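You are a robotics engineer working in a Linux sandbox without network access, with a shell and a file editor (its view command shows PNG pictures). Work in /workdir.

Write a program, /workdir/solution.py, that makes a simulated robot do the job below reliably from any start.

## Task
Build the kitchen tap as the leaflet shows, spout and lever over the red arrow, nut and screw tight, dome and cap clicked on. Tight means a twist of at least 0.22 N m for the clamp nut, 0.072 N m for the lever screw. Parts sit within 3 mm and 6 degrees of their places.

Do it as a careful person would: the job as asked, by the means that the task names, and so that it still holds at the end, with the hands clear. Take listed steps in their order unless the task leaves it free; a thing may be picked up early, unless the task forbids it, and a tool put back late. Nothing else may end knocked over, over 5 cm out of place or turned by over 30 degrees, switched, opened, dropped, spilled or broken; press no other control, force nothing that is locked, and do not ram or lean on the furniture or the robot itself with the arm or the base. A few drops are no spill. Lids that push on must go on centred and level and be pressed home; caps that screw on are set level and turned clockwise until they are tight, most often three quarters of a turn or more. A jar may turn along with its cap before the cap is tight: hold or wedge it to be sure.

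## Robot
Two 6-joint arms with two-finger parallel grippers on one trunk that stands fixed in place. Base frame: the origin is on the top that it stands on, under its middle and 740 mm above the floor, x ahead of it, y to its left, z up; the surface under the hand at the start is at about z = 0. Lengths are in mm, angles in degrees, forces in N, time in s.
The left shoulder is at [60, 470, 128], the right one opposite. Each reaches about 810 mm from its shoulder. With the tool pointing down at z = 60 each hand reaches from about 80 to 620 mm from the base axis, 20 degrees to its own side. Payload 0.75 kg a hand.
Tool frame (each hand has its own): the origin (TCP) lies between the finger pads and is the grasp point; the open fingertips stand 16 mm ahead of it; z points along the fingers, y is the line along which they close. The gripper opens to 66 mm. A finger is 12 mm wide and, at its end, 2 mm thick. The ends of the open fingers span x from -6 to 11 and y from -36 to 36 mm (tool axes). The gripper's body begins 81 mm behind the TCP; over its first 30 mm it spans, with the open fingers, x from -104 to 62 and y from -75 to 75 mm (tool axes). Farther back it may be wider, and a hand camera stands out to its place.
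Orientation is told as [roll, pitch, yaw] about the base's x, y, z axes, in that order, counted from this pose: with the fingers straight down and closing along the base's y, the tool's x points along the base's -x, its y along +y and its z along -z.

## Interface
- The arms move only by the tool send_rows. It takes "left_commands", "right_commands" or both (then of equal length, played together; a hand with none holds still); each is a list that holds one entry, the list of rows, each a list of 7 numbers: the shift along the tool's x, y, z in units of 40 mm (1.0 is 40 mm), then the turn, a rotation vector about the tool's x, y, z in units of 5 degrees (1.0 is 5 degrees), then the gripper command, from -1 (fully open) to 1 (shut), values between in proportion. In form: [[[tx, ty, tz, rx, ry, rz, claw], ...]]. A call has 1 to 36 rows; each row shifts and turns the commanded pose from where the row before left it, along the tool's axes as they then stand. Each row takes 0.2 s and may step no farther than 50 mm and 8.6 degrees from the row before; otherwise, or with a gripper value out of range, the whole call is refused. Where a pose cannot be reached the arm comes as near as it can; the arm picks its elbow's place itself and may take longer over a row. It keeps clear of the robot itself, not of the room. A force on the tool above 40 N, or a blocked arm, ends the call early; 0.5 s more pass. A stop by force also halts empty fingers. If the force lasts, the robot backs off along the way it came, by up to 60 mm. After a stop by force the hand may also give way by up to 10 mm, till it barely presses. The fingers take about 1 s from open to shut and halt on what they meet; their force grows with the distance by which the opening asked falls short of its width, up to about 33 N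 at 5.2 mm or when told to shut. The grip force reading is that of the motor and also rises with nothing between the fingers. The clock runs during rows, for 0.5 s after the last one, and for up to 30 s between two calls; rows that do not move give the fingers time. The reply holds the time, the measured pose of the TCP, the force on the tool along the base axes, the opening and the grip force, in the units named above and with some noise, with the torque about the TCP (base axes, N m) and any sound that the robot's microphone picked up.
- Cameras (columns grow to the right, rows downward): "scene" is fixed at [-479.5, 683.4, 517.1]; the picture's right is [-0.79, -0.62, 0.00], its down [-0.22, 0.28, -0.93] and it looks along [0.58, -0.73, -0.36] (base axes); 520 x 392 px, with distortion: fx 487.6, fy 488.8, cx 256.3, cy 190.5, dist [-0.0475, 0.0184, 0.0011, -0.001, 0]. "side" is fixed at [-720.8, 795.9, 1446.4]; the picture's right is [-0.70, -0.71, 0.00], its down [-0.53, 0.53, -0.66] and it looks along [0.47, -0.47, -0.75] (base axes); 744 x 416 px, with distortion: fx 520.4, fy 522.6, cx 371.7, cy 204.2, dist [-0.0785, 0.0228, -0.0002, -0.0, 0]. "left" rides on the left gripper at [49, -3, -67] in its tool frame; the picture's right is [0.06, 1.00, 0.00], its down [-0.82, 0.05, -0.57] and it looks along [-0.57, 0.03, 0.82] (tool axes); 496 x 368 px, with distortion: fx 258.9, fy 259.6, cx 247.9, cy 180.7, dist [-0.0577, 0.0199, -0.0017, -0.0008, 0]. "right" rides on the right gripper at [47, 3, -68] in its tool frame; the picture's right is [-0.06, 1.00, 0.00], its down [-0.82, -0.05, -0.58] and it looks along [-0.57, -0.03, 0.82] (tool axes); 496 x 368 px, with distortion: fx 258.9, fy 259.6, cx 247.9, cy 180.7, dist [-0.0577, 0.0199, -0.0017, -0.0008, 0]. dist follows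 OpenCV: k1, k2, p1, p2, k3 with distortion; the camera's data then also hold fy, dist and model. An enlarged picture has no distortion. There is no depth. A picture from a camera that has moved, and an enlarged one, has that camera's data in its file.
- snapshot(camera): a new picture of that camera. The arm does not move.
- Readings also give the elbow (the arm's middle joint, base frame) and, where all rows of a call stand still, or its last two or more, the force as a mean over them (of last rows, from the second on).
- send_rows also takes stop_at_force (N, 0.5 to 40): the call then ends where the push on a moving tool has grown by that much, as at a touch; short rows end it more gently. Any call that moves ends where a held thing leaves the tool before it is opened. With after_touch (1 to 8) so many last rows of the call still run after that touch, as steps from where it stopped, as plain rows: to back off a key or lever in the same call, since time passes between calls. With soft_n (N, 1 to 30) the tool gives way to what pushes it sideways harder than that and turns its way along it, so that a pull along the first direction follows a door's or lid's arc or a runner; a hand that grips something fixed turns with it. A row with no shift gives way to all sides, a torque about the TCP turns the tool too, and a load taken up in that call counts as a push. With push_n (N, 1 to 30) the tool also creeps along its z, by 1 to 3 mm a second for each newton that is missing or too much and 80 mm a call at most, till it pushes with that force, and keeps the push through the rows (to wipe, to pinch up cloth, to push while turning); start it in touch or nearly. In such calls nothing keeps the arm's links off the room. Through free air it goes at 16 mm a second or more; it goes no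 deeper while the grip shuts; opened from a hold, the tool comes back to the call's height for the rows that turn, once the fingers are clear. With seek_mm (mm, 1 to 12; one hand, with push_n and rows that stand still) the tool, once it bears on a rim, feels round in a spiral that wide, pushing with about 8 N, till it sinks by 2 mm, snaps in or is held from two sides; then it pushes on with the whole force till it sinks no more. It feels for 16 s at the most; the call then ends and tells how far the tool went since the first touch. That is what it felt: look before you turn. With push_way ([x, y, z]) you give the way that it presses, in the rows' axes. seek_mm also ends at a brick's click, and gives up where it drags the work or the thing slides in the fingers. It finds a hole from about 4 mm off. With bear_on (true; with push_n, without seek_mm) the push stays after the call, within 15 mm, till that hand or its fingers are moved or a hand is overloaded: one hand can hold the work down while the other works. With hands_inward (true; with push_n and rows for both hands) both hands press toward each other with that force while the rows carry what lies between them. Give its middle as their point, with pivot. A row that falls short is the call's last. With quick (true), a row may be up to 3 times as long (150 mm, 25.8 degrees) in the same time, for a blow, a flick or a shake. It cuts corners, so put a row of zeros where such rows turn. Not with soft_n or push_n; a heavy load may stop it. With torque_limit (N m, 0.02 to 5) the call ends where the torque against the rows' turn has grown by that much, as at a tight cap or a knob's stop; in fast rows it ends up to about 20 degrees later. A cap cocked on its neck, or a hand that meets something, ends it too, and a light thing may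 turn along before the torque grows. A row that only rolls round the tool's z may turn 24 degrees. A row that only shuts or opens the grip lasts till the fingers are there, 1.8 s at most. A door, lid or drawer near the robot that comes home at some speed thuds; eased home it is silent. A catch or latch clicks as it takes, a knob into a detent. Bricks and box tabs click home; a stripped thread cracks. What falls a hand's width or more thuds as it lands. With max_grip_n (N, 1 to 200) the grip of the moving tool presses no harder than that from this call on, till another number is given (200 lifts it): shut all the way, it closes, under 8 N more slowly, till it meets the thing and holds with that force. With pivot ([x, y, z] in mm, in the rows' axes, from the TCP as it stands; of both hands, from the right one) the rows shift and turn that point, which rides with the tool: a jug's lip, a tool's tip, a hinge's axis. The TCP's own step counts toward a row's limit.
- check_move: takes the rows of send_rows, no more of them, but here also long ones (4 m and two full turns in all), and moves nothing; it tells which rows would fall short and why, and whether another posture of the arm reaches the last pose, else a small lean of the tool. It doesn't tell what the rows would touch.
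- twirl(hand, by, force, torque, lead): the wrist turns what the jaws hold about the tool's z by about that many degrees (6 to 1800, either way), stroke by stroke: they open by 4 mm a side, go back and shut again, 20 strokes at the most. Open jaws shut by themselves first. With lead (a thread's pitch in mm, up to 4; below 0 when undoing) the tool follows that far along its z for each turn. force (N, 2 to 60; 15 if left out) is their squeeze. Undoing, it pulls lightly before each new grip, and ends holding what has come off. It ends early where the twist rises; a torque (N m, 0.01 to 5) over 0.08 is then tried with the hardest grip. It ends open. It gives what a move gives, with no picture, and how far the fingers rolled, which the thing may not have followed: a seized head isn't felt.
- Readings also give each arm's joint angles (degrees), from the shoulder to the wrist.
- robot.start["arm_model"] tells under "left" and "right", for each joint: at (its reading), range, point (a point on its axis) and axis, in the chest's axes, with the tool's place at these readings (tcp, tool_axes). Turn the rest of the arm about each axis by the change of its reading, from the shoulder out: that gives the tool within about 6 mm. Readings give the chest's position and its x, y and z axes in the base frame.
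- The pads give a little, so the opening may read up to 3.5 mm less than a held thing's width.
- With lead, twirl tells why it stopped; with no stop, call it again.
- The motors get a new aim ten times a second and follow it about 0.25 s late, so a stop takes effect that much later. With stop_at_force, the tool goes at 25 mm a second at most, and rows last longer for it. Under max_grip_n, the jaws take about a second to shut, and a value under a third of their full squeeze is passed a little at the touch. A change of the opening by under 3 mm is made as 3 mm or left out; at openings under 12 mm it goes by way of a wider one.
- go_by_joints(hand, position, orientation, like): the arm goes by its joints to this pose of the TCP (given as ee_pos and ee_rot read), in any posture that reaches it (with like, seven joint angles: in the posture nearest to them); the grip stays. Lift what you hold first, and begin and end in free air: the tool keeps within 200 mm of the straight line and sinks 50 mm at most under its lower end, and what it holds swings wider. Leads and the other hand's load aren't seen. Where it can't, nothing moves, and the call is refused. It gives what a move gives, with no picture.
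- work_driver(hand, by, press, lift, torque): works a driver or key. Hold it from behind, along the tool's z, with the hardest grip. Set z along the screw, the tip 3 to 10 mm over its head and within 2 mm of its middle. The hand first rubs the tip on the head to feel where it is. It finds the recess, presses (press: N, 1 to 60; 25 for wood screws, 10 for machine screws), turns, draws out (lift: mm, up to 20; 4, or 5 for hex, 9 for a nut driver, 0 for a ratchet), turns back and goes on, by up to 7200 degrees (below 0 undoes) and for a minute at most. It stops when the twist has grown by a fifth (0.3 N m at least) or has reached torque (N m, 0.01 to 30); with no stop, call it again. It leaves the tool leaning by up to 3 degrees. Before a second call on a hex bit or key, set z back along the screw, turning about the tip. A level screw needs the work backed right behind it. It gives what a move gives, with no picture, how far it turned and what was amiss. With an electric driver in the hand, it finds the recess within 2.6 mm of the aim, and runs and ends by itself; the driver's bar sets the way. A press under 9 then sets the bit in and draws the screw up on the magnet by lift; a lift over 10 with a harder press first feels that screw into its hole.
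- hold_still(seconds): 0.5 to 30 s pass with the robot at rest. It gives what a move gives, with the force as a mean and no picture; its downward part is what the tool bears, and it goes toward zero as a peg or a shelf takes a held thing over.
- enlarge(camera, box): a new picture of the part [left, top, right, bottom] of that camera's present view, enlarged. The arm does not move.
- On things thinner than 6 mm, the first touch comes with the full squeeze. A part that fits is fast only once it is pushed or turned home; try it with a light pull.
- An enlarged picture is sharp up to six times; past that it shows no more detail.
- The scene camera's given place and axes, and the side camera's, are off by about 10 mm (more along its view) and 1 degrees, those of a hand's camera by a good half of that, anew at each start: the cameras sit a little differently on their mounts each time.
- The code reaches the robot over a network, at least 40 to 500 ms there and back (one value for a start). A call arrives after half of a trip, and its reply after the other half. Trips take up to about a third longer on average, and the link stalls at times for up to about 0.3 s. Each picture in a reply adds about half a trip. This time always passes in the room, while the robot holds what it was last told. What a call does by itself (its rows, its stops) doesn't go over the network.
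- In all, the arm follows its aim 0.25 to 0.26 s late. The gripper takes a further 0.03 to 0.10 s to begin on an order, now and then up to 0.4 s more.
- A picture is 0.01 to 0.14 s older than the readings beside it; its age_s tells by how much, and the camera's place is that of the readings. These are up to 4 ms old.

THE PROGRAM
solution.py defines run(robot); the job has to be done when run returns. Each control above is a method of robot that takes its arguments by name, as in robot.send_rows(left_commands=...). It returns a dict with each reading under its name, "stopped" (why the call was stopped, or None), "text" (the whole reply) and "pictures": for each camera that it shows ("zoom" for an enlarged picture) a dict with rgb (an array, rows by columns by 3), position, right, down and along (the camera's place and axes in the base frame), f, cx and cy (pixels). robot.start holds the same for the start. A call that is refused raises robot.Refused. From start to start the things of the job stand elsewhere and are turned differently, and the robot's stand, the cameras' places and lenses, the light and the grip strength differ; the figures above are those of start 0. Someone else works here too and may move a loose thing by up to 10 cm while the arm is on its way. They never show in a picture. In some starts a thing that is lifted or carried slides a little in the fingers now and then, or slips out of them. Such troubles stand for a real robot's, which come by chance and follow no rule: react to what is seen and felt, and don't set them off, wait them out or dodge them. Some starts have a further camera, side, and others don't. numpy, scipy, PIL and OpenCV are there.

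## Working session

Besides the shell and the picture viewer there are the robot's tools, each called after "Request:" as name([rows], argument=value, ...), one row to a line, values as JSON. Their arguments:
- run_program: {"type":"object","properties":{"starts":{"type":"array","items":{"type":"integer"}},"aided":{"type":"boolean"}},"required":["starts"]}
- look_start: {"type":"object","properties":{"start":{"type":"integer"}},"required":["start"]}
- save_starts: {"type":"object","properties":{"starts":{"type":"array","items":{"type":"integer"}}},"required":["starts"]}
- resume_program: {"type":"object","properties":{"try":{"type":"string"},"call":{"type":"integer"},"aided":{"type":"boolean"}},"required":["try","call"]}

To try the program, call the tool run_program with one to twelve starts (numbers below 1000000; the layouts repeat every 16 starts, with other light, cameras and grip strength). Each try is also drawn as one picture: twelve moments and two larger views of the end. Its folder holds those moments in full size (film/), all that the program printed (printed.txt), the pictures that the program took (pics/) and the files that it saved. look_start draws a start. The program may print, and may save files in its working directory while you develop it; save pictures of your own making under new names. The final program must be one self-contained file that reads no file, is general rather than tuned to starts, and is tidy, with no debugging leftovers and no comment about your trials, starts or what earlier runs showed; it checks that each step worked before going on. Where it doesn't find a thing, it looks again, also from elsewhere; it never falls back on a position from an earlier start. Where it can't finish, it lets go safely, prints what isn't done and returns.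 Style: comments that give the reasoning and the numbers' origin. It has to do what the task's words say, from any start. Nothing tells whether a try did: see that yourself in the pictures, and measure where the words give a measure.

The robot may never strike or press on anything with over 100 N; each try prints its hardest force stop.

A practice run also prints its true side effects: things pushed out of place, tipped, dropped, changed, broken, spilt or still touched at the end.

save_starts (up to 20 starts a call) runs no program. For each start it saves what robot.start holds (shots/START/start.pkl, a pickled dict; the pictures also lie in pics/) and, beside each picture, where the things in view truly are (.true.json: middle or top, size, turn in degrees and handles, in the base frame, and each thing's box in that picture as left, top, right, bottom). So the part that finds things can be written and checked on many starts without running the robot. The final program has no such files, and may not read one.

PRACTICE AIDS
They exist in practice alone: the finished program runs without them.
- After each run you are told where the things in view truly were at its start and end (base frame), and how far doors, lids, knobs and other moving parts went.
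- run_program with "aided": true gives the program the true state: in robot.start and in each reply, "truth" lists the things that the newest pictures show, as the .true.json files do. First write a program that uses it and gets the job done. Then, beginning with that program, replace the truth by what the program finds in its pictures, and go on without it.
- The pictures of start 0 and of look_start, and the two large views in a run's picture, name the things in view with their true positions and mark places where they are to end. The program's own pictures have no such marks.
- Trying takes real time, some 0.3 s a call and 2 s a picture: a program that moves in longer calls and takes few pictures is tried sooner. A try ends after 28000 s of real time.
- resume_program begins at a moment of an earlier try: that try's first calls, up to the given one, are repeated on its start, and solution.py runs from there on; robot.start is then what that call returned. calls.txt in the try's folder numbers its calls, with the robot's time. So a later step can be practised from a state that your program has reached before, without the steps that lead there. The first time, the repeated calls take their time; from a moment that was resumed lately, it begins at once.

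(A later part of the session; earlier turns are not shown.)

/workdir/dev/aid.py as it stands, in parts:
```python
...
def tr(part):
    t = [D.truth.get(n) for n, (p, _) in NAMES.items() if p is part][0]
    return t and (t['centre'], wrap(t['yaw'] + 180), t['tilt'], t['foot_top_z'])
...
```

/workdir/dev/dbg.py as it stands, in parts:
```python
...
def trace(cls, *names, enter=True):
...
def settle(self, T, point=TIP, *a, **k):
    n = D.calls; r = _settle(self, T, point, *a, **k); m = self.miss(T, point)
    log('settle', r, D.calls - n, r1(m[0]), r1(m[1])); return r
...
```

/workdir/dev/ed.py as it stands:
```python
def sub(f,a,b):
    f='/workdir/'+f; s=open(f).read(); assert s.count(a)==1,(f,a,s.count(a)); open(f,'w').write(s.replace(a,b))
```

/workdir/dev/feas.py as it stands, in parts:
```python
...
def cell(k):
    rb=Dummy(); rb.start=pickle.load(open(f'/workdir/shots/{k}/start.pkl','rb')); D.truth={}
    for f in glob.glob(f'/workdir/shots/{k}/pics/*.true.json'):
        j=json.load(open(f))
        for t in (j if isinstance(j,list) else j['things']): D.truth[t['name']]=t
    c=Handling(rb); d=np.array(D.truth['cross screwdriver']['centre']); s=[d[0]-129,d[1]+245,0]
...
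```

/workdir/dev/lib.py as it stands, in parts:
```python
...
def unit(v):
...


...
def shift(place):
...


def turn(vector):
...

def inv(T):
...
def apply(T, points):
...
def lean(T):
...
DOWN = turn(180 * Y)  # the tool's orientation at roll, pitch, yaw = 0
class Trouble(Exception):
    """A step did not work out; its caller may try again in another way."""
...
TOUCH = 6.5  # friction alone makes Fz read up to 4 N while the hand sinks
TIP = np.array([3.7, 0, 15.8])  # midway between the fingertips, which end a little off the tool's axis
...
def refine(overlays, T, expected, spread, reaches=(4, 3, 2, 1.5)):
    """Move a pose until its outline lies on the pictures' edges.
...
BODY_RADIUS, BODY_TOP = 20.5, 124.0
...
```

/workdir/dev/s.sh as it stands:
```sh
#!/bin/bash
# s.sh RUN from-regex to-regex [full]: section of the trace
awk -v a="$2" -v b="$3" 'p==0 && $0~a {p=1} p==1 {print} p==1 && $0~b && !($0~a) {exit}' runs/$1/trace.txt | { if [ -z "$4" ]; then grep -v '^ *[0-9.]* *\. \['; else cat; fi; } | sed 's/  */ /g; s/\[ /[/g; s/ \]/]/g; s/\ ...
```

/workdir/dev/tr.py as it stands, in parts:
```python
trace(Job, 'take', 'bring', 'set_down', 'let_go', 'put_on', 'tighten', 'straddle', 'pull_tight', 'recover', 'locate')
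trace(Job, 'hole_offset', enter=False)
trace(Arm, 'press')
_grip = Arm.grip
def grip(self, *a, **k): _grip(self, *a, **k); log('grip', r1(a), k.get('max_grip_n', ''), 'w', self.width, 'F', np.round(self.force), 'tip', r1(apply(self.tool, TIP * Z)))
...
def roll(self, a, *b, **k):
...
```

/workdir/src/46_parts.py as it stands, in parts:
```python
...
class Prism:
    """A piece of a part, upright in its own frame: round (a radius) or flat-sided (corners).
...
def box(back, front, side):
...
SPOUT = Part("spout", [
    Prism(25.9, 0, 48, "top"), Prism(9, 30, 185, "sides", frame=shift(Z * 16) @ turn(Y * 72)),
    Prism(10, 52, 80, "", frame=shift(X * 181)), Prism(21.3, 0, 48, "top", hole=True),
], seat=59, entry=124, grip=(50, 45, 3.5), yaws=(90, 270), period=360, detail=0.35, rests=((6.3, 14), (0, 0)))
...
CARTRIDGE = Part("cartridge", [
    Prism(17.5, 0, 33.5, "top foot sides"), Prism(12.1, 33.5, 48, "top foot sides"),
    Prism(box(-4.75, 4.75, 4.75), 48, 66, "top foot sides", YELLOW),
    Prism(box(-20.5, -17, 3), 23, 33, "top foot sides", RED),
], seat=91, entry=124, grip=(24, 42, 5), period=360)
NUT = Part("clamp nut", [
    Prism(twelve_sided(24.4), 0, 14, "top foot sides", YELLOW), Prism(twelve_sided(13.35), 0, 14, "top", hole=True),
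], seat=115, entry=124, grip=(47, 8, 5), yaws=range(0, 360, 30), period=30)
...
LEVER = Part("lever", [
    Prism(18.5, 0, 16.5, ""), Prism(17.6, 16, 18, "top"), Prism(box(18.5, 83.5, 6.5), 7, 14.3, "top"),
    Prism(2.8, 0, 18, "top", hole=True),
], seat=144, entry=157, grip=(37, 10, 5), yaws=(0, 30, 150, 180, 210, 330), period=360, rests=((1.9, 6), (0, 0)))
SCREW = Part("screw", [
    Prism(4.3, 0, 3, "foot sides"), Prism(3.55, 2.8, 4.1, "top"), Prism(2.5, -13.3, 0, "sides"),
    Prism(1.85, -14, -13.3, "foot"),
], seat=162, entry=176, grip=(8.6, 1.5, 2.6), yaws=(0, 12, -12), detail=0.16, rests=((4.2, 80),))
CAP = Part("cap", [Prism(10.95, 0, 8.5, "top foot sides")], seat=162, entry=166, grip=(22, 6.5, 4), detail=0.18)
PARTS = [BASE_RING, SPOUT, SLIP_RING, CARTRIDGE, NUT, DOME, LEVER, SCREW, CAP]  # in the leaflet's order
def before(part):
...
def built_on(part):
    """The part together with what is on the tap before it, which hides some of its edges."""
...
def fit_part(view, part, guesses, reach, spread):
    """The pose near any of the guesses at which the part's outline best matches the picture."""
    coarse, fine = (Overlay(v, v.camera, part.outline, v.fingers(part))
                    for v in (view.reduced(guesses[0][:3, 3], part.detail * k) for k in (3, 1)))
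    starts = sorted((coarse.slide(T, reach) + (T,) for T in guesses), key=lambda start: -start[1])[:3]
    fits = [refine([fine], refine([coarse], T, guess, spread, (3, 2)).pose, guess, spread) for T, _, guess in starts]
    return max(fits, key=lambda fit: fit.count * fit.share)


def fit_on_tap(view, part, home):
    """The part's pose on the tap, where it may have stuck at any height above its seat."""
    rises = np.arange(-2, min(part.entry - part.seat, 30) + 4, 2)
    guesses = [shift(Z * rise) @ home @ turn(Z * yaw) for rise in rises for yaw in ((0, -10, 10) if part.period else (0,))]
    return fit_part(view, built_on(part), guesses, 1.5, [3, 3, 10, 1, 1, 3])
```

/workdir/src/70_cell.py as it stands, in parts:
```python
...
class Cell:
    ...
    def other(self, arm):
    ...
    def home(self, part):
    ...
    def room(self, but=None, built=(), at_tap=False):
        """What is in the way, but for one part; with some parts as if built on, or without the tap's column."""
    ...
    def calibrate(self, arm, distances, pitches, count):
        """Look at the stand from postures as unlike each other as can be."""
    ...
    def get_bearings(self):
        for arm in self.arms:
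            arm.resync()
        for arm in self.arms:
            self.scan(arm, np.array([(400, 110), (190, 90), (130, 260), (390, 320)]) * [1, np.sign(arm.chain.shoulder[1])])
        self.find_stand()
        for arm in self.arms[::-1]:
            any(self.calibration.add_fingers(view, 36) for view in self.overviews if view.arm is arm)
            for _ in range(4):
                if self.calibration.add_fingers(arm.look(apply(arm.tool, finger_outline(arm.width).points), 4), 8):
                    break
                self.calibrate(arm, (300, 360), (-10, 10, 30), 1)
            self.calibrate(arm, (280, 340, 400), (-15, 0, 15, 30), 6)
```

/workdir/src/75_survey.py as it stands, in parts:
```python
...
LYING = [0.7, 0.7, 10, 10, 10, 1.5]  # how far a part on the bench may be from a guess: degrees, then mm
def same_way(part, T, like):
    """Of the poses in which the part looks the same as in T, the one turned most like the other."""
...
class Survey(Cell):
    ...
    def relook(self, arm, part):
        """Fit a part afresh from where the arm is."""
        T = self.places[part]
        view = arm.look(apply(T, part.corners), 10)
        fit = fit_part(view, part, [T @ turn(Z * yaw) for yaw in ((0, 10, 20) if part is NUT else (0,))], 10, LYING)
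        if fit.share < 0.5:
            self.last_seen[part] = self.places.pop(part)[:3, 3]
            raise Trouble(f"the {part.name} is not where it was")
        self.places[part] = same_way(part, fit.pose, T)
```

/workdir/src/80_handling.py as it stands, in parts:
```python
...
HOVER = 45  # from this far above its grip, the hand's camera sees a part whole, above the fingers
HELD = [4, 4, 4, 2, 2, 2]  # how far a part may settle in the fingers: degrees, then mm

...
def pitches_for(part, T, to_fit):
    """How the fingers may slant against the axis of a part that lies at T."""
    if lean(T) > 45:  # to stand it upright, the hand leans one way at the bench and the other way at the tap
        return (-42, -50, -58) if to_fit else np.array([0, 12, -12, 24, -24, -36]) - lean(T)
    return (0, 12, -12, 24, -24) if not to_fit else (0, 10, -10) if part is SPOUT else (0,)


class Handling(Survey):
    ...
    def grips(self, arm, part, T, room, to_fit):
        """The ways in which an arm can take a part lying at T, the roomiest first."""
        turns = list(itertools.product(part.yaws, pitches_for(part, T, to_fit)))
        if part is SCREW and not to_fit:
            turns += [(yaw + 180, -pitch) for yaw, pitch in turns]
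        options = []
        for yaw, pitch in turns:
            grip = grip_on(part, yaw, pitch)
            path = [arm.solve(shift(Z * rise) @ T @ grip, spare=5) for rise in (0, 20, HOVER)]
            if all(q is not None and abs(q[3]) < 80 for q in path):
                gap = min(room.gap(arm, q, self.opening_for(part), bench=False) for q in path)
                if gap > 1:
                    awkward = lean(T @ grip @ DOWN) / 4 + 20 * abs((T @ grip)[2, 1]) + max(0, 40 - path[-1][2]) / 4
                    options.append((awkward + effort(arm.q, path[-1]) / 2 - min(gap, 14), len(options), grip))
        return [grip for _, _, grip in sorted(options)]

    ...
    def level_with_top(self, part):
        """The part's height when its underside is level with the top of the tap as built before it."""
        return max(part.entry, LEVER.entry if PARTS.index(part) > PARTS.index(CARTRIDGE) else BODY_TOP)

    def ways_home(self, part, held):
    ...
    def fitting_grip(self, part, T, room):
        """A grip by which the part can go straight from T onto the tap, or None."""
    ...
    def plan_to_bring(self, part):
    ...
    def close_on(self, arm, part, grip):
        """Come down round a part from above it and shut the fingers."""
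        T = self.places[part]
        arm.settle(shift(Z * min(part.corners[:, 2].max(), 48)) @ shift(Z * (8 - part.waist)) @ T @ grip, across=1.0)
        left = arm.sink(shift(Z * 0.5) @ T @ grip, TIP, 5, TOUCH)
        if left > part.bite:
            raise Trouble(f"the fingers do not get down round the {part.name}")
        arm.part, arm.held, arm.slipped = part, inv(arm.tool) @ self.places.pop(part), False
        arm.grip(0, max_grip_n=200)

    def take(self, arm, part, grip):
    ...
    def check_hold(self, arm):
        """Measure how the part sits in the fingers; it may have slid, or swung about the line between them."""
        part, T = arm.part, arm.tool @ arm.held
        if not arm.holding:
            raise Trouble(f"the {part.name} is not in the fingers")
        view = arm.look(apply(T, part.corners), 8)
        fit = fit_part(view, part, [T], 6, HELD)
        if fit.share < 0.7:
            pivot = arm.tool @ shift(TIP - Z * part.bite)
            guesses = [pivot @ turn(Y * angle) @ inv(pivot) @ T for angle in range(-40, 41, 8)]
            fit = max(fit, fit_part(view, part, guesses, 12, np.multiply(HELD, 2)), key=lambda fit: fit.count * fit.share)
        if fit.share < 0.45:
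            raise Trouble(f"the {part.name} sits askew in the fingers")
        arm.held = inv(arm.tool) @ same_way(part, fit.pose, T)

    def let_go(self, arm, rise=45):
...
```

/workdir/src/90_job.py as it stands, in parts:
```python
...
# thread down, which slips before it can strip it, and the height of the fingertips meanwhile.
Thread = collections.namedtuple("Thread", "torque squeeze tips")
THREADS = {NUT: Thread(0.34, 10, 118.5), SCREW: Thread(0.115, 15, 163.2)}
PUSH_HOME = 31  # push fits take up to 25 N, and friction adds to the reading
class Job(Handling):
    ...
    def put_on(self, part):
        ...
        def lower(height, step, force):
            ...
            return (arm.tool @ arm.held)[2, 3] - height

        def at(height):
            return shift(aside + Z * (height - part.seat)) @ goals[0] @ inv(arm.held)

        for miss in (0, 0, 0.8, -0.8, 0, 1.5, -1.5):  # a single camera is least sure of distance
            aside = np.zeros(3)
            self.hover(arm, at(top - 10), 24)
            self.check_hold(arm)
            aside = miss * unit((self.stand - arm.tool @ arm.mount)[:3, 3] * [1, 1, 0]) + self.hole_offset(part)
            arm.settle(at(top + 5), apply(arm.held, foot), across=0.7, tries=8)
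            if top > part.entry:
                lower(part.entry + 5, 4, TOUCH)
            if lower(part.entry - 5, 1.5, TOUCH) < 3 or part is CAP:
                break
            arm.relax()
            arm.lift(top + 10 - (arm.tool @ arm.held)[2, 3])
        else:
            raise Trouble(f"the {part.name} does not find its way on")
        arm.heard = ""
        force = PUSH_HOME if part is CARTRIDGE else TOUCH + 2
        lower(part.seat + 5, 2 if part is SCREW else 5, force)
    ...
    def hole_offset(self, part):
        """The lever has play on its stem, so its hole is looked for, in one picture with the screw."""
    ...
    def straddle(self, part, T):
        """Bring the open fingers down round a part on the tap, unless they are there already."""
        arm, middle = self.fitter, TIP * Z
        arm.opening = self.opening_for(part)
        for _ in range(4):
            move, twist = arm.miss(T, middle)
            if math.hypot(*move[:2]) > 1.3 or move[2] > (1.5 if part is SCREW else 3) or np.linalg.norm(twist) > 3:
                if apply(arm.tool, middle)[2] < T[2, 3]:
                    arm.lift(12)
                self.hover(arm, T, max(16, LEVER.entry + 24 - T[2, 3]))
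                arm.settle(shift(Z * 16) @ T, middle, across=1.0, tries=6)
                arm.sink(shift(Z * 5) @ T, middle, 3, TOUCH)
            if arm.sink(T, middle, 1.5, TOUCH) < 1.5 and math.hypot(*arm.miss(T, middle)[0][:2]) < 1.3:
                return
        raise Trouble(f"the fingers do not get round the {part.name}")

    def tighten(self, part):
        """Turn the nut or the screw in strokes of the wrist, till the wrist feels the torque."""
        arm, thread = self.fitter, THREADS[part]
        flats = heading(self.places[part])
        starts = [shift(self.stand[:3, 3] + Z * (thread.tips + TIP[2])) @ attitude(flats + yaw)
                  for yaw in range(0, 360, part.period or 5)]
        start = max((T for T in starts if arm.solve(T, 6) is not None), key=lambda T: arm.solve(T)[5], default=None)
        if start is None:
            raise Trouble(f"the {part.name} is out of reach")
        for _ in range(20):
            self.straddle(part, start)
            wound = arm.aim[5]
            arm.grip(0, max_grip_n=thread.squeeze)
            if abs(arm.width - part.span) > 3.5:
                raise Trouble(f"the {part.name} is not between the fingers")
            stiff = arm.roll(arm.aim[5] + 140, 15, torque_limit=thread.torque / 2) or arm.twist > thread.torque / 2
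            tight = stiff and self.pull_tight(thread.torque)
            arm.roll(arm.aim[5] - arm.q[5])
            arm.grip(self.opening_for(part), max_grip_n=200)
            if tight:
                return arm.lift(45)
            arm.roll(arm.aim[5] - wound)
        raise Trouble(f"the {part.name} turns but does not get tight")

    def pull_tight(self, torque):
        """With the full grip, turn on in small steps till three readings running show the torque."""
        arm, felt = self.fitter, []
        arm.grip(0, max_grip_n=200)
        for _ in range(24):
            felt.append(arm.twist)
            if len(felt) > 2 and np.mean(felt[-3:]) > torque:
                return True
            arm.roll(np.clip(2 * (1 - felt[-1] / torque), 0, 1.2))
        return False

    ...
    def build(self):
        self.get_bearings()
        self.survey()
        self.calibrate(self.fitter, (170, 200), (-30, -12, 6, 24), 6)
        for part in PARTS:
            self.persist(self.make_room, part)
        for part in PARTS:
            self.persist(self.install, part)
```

View /workdir/v/a.png

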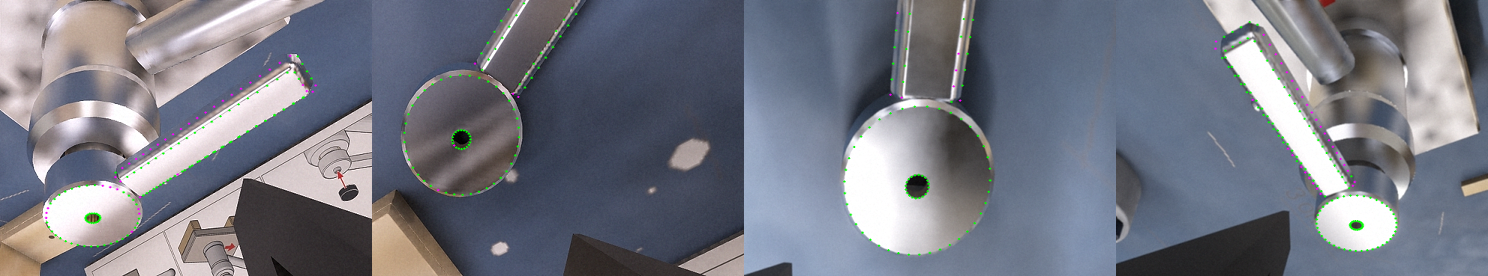

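```bash
cd /workdir && export OMP_NUM_THREADS=1 && python3 - <<'E'
import sys; sys.path.insert(0,'dev')
from ed import sub
sub('src/46_parts.py','''Prism(box(18.5, 83.5, 6.5), 7, 14.3, "top"),
    Prism(2.8''','''Prism(box(17, 84.7, 8), 7, 13, "top"),
    Prism(box(17, 82.2, 5.6), 12, 15.5, "top"), Prism(2.8''')
sub('src/46_parts.py','''    fits = [refine([fine], refine([coarse], T, guess, spread, (3, 2)).pose, guess, spread) for T, _, guess in starts]
    return max(fits, key=lambda fit: fit.count * fit.share)
''','''    fits = [refine([fine], refine([coarse], T, guess, spread, (3, 2)).pose, guess, spread) for T, _, guess in starts]
    return max(fits + [refine([fine], guesses[0], guesses[0], spread)], key=worth)


def worth(fit):
    return fit.count * fit.share
''')
sub('src/46_parts.py','''    guesses = [shift(Z * rise) @ home @ turn(Z * yaw) for rise in rises for yaw in ((0, -10, 10) if part.period else (0,))]
    return fit_part(view, built_on(part), guesses, 1.5''','''    turns = [turn(Z * yaw) @ turn(Y * droop) for yaw in (range(-12, 13, 4) if part.period else (0,))
             for droop in ((0, 4) if part is LEVER else (0,))]  # the lever droops till its screw is tight
    guesses = [shift(Z * rise) @ home @ turned for rise in rises for turned in turns]
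    return fit_part(view, built_on(part), [home] + guesses, 1.5''')
sub('src/46_parts.py','seat=162, entry=176','seat=162, entry=171')
sub('src/75_survey.py','''        fit = fit_part(view, part, [T @ turn(Z * yaw) for yaw in ((0, 10, 20) if part is NUT else (0,))], 10, LYING)
''','''        guesses = [shift(Z * rise) @ T @ turn(Z * yaw) for yaw in ((0, 10, 20) if part is NUT else (0,))
                   for rise in ((0,) if part is SCREW else (0, -3, 3))]  # a screw is too small to show its distance
        fit = fit_part(view, part, guesses, 10, LYING)
''')
sub('src/70_cell.py','''            self.calibrate(arm, (280, 340, 400), (-15, 0, 15, 30), 6)
''','''            self.calibrate(arm, (280, 340, 400), (-15, 0, 15, 30), 6)
''')
sub('src/80_handling.py','''        return (-42, -50, -58) if to_fit else np.array([0, 12, -12, 24, -24, -36]) - lean(T)''','''        return (-42, -47) if to_fit else np.array([0, 12, -12, 24, -24, 36, -36]) - lean(T)''')
sub('src/80_handling.py','''                    awkward = lean(T @ grip @ DOWN) / 4 + 20 * abs((T @ grip)[2, 1]) + max(0, 40 - path[-1][2]) / 4
''','''                    slant = 4 * abs(pitch) if to_fit else lean(T @ grip @ DOWN)
                    awkward = slant / 4 + 30 * abs((T @ grip)[2, 1]) + max(0, 40 - path[-1][2]) / 4
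''')
sub('src/80_handling.py','''        return max(part.entry, LEVER.entry if PARTS.index(part) > PARTS.index(CARTRIDGE) else BODY_TOP)
''','''        tops = [other.seat + other.corners[:, 2].max() for other in before(part) if other is not SPOUT]
        return max(tops + [BODY_TOP]) - part.corners[:, 2].min()
''')
sub('src/80_handling.py','''        arm.part, arm.held, arm.slipped = part, inv(arm.tool) @ self.places.pop(part), False
        arm.grip(0, max_grip_n=200)
''','''        arm.grip(0, max_grip_n=200)
        held = inv(arm.tool) @ self.places.pop(part)
        arm.part, arm.held, arm.slipped = part, shift(-Y * apply(held, Z * part.waist)[1]) @ held, False
''')
sub('src/80_handling.py','''        """Measure how the part sits in the fingers; it may have slid, or swung about the line between them."""''','''        """Measure how the part sits in the fingers; it may have slid or swung. Tells whether that showed."""''')
sub('src/80_handling.py','''        fit = fit_part(view, part, [T], 6, HELD)
        if fit.share < 0.7:
            pivot = arm.tool @ shift(TIP - Z * part.bite)
            guesses = [pivot @ turn(Y * angle) @ inv(pivot) @ T for angle in range(-40, 41, 8)]
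            fit = max(fit, fit_part(view, part, guesses, 12, np.multiply(HELD, 2)), key=lambda fit: fit.count * fit.share)
        if fit.share < 0.45:
            raise Trouble(f"the {part.name} sits askew in the fingers")
        arm.held = inv(arm.tool) @ same_way(part, fit.pose, T)
''','''        fit = fit_part(view, part, [T], 6, HELD / (2.5 if part is SCREW else 1))
        if fit.share < 0.7:
            pivot = arm.tool @ shift(TIP - Z * part.bite)
            guesses = [pivot @ turn(Y * angle) @ inv(pivot) @ T for angle in range(-40, 41, 8)]
            moved = fit_part(view, part, guesses, 12, HELD)
            fit = moved if moved.share > 0.6 and worth(moved) > 1.4 * worth(fit) else fit
        sure = fit.share > 0.5 and fit.count > 25
        if sure:
            arm.held = inv(arm.tool) @ same_way(part, fit.pose, T)
        return sure
''')
sub('src/80_handling.py','HELD = [4, 4, 4, 2, 2, 2]','HELD = np.array([4, 4, 4, 2, 2, 2])')
sub('src/90_job.py','''            self.check_hold(arm)
            aside = miss * unit((self.stand - arm.tool @ arm.mount)[:3, 3] * [1, 1, 0]) + self.hole_offset(part)
            arm.settle(at(top + 5), apply(arm.held, foot), across=0.7, tries=8)
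            if top > part.entry:
                lower(part.entry + 5, 4, TOUCH)
''','''            sure = self.check_hold(arm)
            arm.settle(at(top + 9), apply(arm.held, foot), across=1.0, tries=5)
            if not (self.check_hold(arm) or sure):
                raise Trouble(f"the {part.name} sits askew in the fingers")
            aside = miss * unit((self.stand - arm.tool @ arm.mount)[:3, 3] * [1, 1, 0]) + self.hole_offset(part)
            if top > part.entry + 10:
                lower(part.entry + 7, 4, TOUCH)
''')
sub('src/90_job.py','Thread(0.34, 10, 118.5), SCREW: Thread(0.115, 15, 163.2)','Thread(0.34, 10, 122, 7), SCREW: Thread(0.115, 15, 163.6, 2.5)')
sub('src/90_job.py','"torque squeeze tips")','"torque squeeze tips leeway")')
sub('src/90_job.py','move[2] > (1.5 if part is SCREW else 3)','move[2] > THREADS[part].leeway')
sub('src/90_job.py','''            arm.roll(arm.aim[5] - arm.q[5])
''','')
sub('src/90_job.py','''            arm.roll(np.clip(2 * (1 - felt[-1] / torque), 0, 1.2))''','''            arm.roll(np.clip((1.15 * torque - felt[-1]) / 0.3, 0, 1))  # the wrist gives 0.2 N m a degree''')
sub('src/90_job.py','''        self.calibrate(self.fitter, (170''','''        self.calibrate(self.other(self.fitter), (190, 230), (0, 15, 30), 3)
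        self.calibrate(self.fitter, (170''')
sub('dev/tr.py',"trace(Job, 'hole_offset', enter=False)\n","")
E
python3 build.py dbg.py aid.py tr.py x2.py; python3 dev/smoke.py 0; python3 - <<'E'
import sys; sys.path.insert(0,'/workdir/dev')
from feas import *
from off import *
from feas import *
for k in range(16):
    c=cell(k)
    if SCREW not in c.places: continue
    T0=c.places[SCREW]; o=''
    for p in before(SCREW): c.places[p]=c.home(p)
    for h in range(0,360,30):
        c.places[SCREW]=T=shift(T0[:3,3]*[1,1,0])@turn(Z*h)@SCREW.rests[0]
        if c.fitting_grip(SCREW,T,c.room(SCREW)) is not None: o+='D'
        else:
            try: a,g,goal=c.plan_to_bring(SCREW); o+=a.side[0]
            except Trouble: o+='-'
    print(k,T0[:2,3].round(),o,end='; ')
E
```

```text
 839.1  cpu 13
0 [147.  99.] llllDDDlllll; 1 [ 199. -176.] rrrDDDrrrrrr; 2 [296. 174.] l----DD----l; 3 [454. -74.] rrrDDrrrrrrr; 6 [281. 203.] lll-DDDDl-ll; 7 [ 429. -341.] rrrrrrrrrrrr; 8 [ 279. -117.] rrrrrrDrrrrr; 9 [113.  14.] llDDlllllDDD; 10 [ 303. -263.] rrrrrrrrrrrr; 11 [ 443. -108.] rrrrrrrrrrrr; 12 [193. -12.] rrrrDrrDDrrr; 13 [186.  38.] llllDDllDDll; 14 [474. -14.] rrrDDrrrrrrr; 15 [ 343. -206.] rrrrrrrrrrrr; 
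```

Request:
run_program(starts=[16,19,28,22], aided=true)

```text
start 16: the program ran to its end; ended at 2370 s after 2023 calls; force stops 0; side effects: none; picture: runs/019_start16/film.png
truly, at the start (base frame, mm): base ring middle [141.0, 1.0, 5.0], turned -170.0 degrees; tap spout middle [290.0, 313.0, 43.0], turned -90.0 degrees; slip ring middle [165.0, 322.0, 15.0], turned -89.0 degrees; tap cartridge middle [228.0, -172.0, 33.0], turned -131.0 degrees; tap lever middle [315.0, -24.0, 7.0], turned -67.0 degrees; clamp nut middle [339.0, 98.0, 7.0], turned 77.0 degrees; dome cover middle [39.0, -275.0, 12.0], turned 120.0 degrees; lever screw middle [152.0, 98.0, 4.0], turned -6.0 degrees; lever cap middle [241.0, -255.0, 5.0], turned 145.0 degrees; cross screwdriver middle [359.0, -185.0, 106.0], turned 92.0 degrees; leaflet middle [508.0, 69.0, 133.0], turned -84.0 degrees
truly, at the end (base frame, mm): base ring middle [230.0, 60.0, 55.0], turned 120.0 degrees; tap spout middle [232.0, 144.0, 101.0], turned -92.0 degrees; slip ring middle [230.0, 61.0, 109.0], turned -75.0 degrees; tap cartridge middle [230.0, 58.0, 124.0], turned -94.0 degrees; tap lever middle [230.0, 93.0, 153.0], turned -90.0 degrees; clamp nut middle [230.0, 60.0, 122.0], turned 49.0 degrees; dome cover middle [230.0, 60.0, 124.0], turned 122.0 degrees; lever cap middle [241.0, -255.0, 5.0], turned 145.0 degrees; cross screwdriver middle [359.0, -185.0, 106.0], turned 92.0 degrees; leaflet middle [508.0, 69.0, 133.0], turned -84.0 degrees
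CRASH nd met something on its way down")
<run_path>.Trouble: the right hand met something on its way down

start 19: the program ran to its end; ended at 1937 s after 1540 calls; force stops 0; side effects: none; picture: runs/019_start19/film.png
truly, at the start (base frame, mm): base ring middle [215.0, -122.0, 5.0], turned -74.0 degrees; tap spout middle [373.0, 119.0, 28.0], turned 158.0 degrees; slip ring middle [215.0, 270.0, 15.0], turned -90.0 degrees; tap cartridge middle [496.0, -186.0, 33.0], turned -130.0 degrees; tap lever middle [361.0, -100.0, 7.0], turned -176.0 degrees; clamp nut middle [261.0, -264.0, 7.0], turned -49.0 degrees; dome cover middle [159.0, -267.0, 12.0], turned 29.0 degrees; lever screw middle [459.0, -76.0, 3.0], turned -22.0 degrees; lever cap middle [173.0, -32.0, 5.0], turned -104.0 degrees; cross screwdriver middle [409.0, -235.0, 106.0], turned 92.0 degrees; leaflet middle [606.0, 102.0, 133.0], turned -91.0 degrees
truly, at the end (base frame, mm): base ring middle [279.0, 9.0, 55.0], turned 120.0 degrees; tap spout middle [280.0, 94.0, 101.0], turned -90.0 degrees; slip ring middle [280.0, 11.0, 109.0], turned 120.0 degrees; tap cartridge middle [280.0, 8.0, 124.0], turned -93.0 degrees; tap lever middle [282.0, 44.0, 153.0], turned -93.0 degrees; clamp nut middle [280.0, 10.0, 122.0], turned -70.0 degrees; dome cover middle [280.0, 10.0, 124.0], turned 2.0 degrees; lever screw middle [280.0, 10.0, 157.0], turned 74.0 degrees; lever cap middle [173.0, -32.0, 5.0], turned -104.0 degrees; cross screwdriver middle [409.0, -235.0, 106.0], turned 92.0 degrees; leaflet middle [606.0, 102.0, 133.0], turned -91.0 degrees
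CRASH art.name} turns but does not get tight")
<run_path>.Trouble: the screw turns but does not get tight

start 28: the program ran to its end; ended at 1890 s after 1348 calls; force stops 0; side effects: none; picture: runs/019_start28/film.png
truly, at the start (base frame, mm): base ring middle [155.0, 192.0, 5.0], turned 0.0 degrees; tap spout middle [340.0, 263.0, 43.0], turned -90.0 degrees; slip ring middle [215.0, 270.0, 15.0], turned -90.0 degrees; tap cartridge middle [426.0, 117.0, 33.0], turned 22.0 degrees; tap lever middle [397.0, -16.0, 7.0], turned 29.0 degrees; clamp nut middle [366.0, -356.0, 7.0], turned -152.0 degrees; dome cover middle [217.0, -118.0, 12.0], turned 3.0 degrees; lever screw middle [195.0, -7.0, 3.0], turned 70.0 degrees; lever cap middle [345.0, -255.0, 5.0], turned -147.0 degrees; cross screwdriver middle [409.0, -235.0, 106.0], turned 92.0 degrees; leaflet middle [597.0, 130.0, 133.0], turned -83.0 degrees
truly, at the end (base frame, mm): base ring middle [280.0, 10.0, 55.0], turned 0.0 degrees; tap spout middle [278.0, 94.0, 101.0], turned -89.0 degrees; slip ring middle [280.0, 11.0, 109.0], turned 119.0 degrees; tap cartridge middle [280.0, 9.0, 124.0], turned -93.0 degrees; tap lever middle [279.0, 44.0, 153.0], turned -89.0 degrees; clamp nut middle [280.0, 10.0, 122.0], turned -40.0 degrees; dome cover middle [280.0, 10.0, 124.0], turned 119.0 degrees; lever screw middle [280.0, 10.0, 157.0], turned -112.0 degrees; lever cap middle [345.0, -255.0, 5.0], turned -147.0 degrees; cross screwdriver middle [409.0, -235.0, 106.0], turned 92.0 degrees
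CRASH nd met something on its way down")
<run_path>.Trouble: the right hand met something on its way down

start 22: the program ran to its end; ended at 815 s after 603 calls; force stops 0; side effects: none; picture: runs/019_start22/film.png
truly, at the start (base frame, mm): base ring middle [119.0, 128.0, 5.0], turned -37.0 degrees; tap spout middle [425.0, 263.0, 28.0], turned -81.0 degrees; slip ring middle [270.0, 320.0, 15.0], turned -88.0 degrees; tap cartridge middle [250.0, -169.0, 33.0], turned 174.0 degrees; tap lever middle [90.0, -310.0, 7.0], turned -64.0 degrees; clamp nut middle [416.0, -362.0, 7.0], turned 153.0 degrees; dome cover middle [568.0, -224.0, 12.0], turned -119.0 degrees; lever screw middle [276.0, 205.0, 3.0], turned 160.0 degrees; lever cap middle [330.0, 178.0, 5.0], turned -17.0 degrees; cross screwdriver middle [459.0, -184.0, 106.0], turned 92.0 degrees; leaflet middle [616.0, 127.0, 133.0], turned -96.0 degrees
truly, at the end (base frame, mm): base ring middle [330.0, 60.0, 55.0], turned -16.0 degrees; tap spout middle [328.0, 144.0, 101.0], turned -89.0 degrees; slip ring middle [330.0, 61.0, 109.0], turned 118.0 degrees; tap cartridge middle [330.0, 58.0, 124.0], turned -89.0 degrees; tap lever middle [330.0, 93.0, 151.0], turned -89.0 degrees; clamp nut middle [330.0, 60.0, 122.0], turned 78.0 degrees; dome cover middle [330.0, 60.0, 124.0], turned -44.0 degrees; lever screw middle [276.0, 205.0, 3.0], turned 160.0 degrees; lever cap middle [196.0, 20.0, 5.0], turned -179.0 degrees; leaflet middle [616.0, 127.0, 133.0], turned -96.0 degrees; cross screwdriver middle [459.0, -184.0, 106.0], turned 92.0 degrees
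CRASH e Trouble(f"the {part.name} is not where it was")
<run_path>.Trouble: the screw is not where it was
```

```bash
cd /workdir && for r in 16 19 28; do echo == $r; dev/s.sh 019_start$r 'put_on.screw' 'tighten' | grep "sink\|pic" | cut -c1-80; dev/s.sh 019_start$r 'tighten.screw' 'RESULT' | awk '/ pic /{printf "[z%s %s ", $6,$7} / roll [0-9]/{printf "q%d tw%s tz%s F%s w%s ", $5,$7,$11,$15,$17} /pull_tight ->/{printf "PT:%s ",$4} /!!/{print $0}' | tr -d '],' | cut -c1-1150 | head -2; echo; done
```

```text
== 16
 736.7 sink 152.0 n 14 miss [0 -0.1 -1.9] [-0.2 0.1 -0] F [-1 -4 8]
 737.6 sink 153.0 n 1 miss [-0.1 0.1 -0.8] [-0.2 0.2 0.1] F [0 -4 12]
 737.6 sink 146.0 n 0 miss [-0.1 0.1 -7.8] [-0.2 0.2 0.1] F [0 -4 12]
 737.6 pic 90 ([230, 60, 163], 72, 1, [154, 173])
[z162 2 q-137 tw0.09 tz161.2 F0 w8.1 PT:False [z161 51 q-137 tw0.011 tz162.5 F1 w8.1 [z160 106 q2 tw-0.04 tz161.3 F-2 w8.1 PT:False [z160 -65 q-138 tw0.03 tz163 F1 w7.8 [z159 -12 q-138 tw0.011 tz162.3 F-0 w8.1 [z159 41 q-138 tw0.031 tz161.2 F0 w7.8 [z158 96 q-139 tw0.061 tz161.2 F-0 w8.1 PT:False [z157 144 q-2 tw-0.04 tz161.1 F-1 w7.8 PT:False [z157 6 q85 tw-0.08 tz161.2 F-0 w8.1 PT:False [z157 4 q134 tw-0.069 tz163.4 F-1 w7.8 PT:False [z157 1 q87 tw-0.069 tz163.3 F-0 w7.5 PT:False [z157 -1 q162 tw-0.07 tz162.1 F2 w7.8 PT:False [z157 -3 q129 tw-0.03 tz162.3 F-0 w7.8 PT:False [z157 -6 q125 tw-0.05 tz162.1 F-1 w7.8 PT:False [z157 -8 q161 tw-0.06 tz163.2 F-0 w7.8 PT:False [z157 -10 q118 tw-0.01 tz163.2 F0 w7.5 PT:False [z157 -13 q80 tw-0.01 tz163.2 F0 w7.5 PT:False [z157 -15 q21 tw-0.07 tz162.1 F-2 w7.5 PT:False [z157 -17 q160 tw-0.02 tz162.1 F1 w7.5 PT:False [z157 -19 q161 tw-0.03 tz162.2 F1 w7.5 PT:False 1424.2 !! tighten the screw turns but does not get tight
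[z157 -20 q160 tw-0.05 tz163.1 F0 w7.5 PT:False [z157 -21 q162 tw-0.04 tz163.1 F0 w7.5 PT:False [z157 -23 q161 tw-0.06 tz163.1 F0 w7.5 PT:False [z157 -24 q159 tw-0.06 tz163.1 F1 w7.5 PT:False [z157 -25 q157 tw-0.0 tz163.1 F-0 w7.5 PT:False [z157 -27 q154 tw-0.011 tz163.1 F0 w7.5 PT:False [z157 -28 q149 tw-0.041 tz163.2 F2 w7.5 PT:False [z157 -28 q147 tw-0.081 tz163.1 F0 w7.5 PT:False [z157 -28 q101 tw-0.04 tz163 F-0 w7.8 PT:False [z157 -29 q147 tw-0.031 tz163.2 F-0 w7.8 PT:False [z157 -29 q149 tw-0.041 tz163.2 F-0 w7.5 PT:False [z157 -29 q149 tw-0.051 tz163.2 F0 w7.5 PT:False [z157 -29 q151 tw-0.071 tz163.3 F0 w7.5 PT:False [z157 -30 q148 tw-0.06 tz163.2 F0 w7.5 PT:False [z157 -30 q151 tw-0.0 tz163.2 F-1 w7.5 PT:False [z157 -31 q147 tw-0.08 tz163.2 F-1 w7.5 PT:False [z157 -31 q100 tw-0.071 tz163.1 F-0 w7.8 PT:False [z157 -32 q161 tw-0.12 tz161.2 F1 w7.8 PT:False [z157 -32 q102 tw-0.06 tz161 F0 w7.8 PT:False [z157 -31 q147 tw-0.04 tz162.6 F-1 w7.5 PT:False 2083.9 !! tighten the screw turns but does not get tight

== 19
 973.5 sink 152.0 n 11 miss [-3.2 0.5 -6.1] [-0.2 0.9 0.3] F [1 -7 11]
 994.8 sink 152.0 n 13 miss [-1.2 -0.1 -6.3] [-0.2 -16.2 0.1] F [0 -5 8]
1015.8 sink 152.0 n 14 miss [-0.2 0.7 -7.5] [0.3 0.7 0.2] F [-1 1 7]
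1036.0 sink 152.0 n 14 miss [0.2 0.8 -7.5] [0.3 0.5 0.2] F [-0 -4 9]
1056.0 sink 152.0 n 13 miss [-0.7 0.2 -7.2] [0.2 0.5 0.2] F [-1 7 7]
1074.8 sink 152.0 n 12 miss [-1.1 -0.2 -7.3] [0.2 0.5 -0.1] F [-0 -4 9]
1093.3 sink 152.0 n 12 miss [0.2 0.7 -7.5] [0.4 0.7 0.2] F [0 0 7]
1113.3 sink 3.2 n 4 miss [-0.2 -0.1 -0.1] [-0.1 0.1 -0.1] F [1 0 2]
1131.3 sink 4.7 n 4 miss [-0.1 0.1 -1.1] [0.2 0.1 0] F [-1 7 8]
1157.3 sink 152.0 n 12 miss [-0.6 -0.4 -3.4] [-0.2 0.3 0] F [-1 -3 8]
1175.4 sink 152.0 n 11 miss [-0.1 0.6 -3.9] [-0.3 0.3 -0.2] F [-0 -6 8]
1195.5 sink 152.0 n 14 miss [-0.1 0.6 -1.6] [-0.6 0.3 -0.2] F [-1 -4 7]
1196.3 sink 153.0 n 1 miss [-0.3 0.5 -0.5] [-0.8 0.8 -0.1] F [-2 -7 13]
1196.3 sink 146.0 n 0 miss [-0.3 0.5 -7.5] [-0.8 0.8 -0.1] F [-2 -7 13]
1196.3 pic 144 ([280, 10, 163], -98, 1, [154, 172])
[z162 -103 q-138 tw0.024 tz163.2 F0 w8.0 [z161 -49 q-138 tw0.034 tz162.2 F-0 w8.0 [z160 4 q-138 tw0.045 tz161.1 F8 w8.0 [z160 57 q-138 tw0.044 tz161.8 F-1 w8.4 [z159 110 q-93 tw0.013 tz161.2 F8 w8.0 PT:False [z158 -153 q-139 tw0.016 tz162.7 F-0 w8.0 [z158 -100 q-80 tw-0.024 tz161.1 F8 w8.0 PT:False [z157 12 q19 tw-0.044 tz162.8 F4 w7.6 PT:False [z157 -101 q-107 tw-0.059 tz162.5 F1 w7.6 PT:False [z157 -103 q45 tw-0.075 tz160.9 F6 w8.4 PT:False [z157 -105 q-126 tw-0.024 tz161.4 F-3 w8.4 PT:False [z157 -107 q-135 tw-0.03 tz162.6 F-2 w0.0 PT:False [z157 -29 q18 tw-0.005 tz163.7 F1 w0.0 PT:False [z157 14 q-139 tw0.05 tz162.6 F0 w7.2 [z157 -100 q-130 tw-0.036 tz161 F2 w8.4 PT:False [z157 -103 q-138 tw-0.046 tz162 F2 w0.0 PT:False [z157 -21 q106 tw-0.052 tz161.1 F6 w8.0 PT:False [z157 -80 q163 tw-0.049 tz161 F-4 w8.0 PT:False [z157 -77 q-138 tw0.093 tz162.4 F1 w7.2 PT:False [z157 -104 q159 tw-0.021 tz162 F1 w7.6 PT:False 1937.3 !! tighten the screw turns but does not get tight

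== 28
 934.1 sink 152.0 n 13 miss [-1 0.3 -2.1] [-2.8 0.4 -1.6] F [-1 -3 9]
 934.1 sink 153.0 n 0 miss [-1 0.3 -1.1] [-2.8 0.4 -1.6] F [-1 -3 9]
 934.1 sink 146.0 n 0 miss [-1 0.3 -8.1] [-2.8 0.4 -1.6] F [-1 -3 9]
 934.1 pic 99 ([280, 9, 164], 39, 1, [155, 173])
[z165 42 q-138 tw0.029 tz161.5 F3 w7.7 [z162 87 q-138 tw0.02 tz161.9 F5 w7.9 [z161 144 q-138 tw0.03 tz162 F-0 w7.9 [z160 -160 q-138 tw0.021 tz161.8 F-1 w7.9 [z160 -102 q-138 tw0.018 tz162.2 F9 w7.9 [z159 -45 q-75 tw-0.042 tz161.6 F4 w7.9 PT:False [z159 69 q-139 tw0.02 tz161.8 F-0 w7.9 [z158 126 q-138 tw0.03 tz162.6 F0 w7.5 [z157 -177 q30 tw-0.082 tz162.6 F3 w7.7 PT:False [z157 81 q158 tw-0.041 tz163.3 F0 w7.7 PT:False [z157 81 q159 tw-0.05 tz163.3 F6 w7.7 PT:False [z157 79 q160 tw-0.042 tz163.2 F2 w7.7 PT:False [z157 78 q160 tw-0.061 tz163 F1 w7.5 PT:False [z157 77 q158 tw-0.021 tz162.8 F2 w7.7 PT:False [z157 76 q148 tw-0.071 tz161.6 F2 w7.9 PT:False [z157 75 q158 tw-0.031 tz163.2 F3 w7.7 PT:False [z157 74 1526.0 !! tighten the screw is not between the fingers
[z157 74 q159 tw-0.051 tz162.3 F2 w7.5 PT:False [z157 73 q154 tw-0.021 tz163.6 F0 w7.7 PT:False [z157 72 q67 tw-0.0 tz163.8 F2 w7.5 PT:False [z157 71 q155 tw-0.071 tz163.4 F2 w7.5 PT:False [z157 71 q-37 tw-0.031 tz166.5 F2 w0.2 PT:False [z157 70 q152 tw-0.061 tz163.4 F2 w7.5 PT:False [z157 70 q152 tw-0.032 tz162.5 F2 w7.5 PT:False [z157 69 q152 tw-0.091 tz163 F0 w7.5 PT:True 
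```

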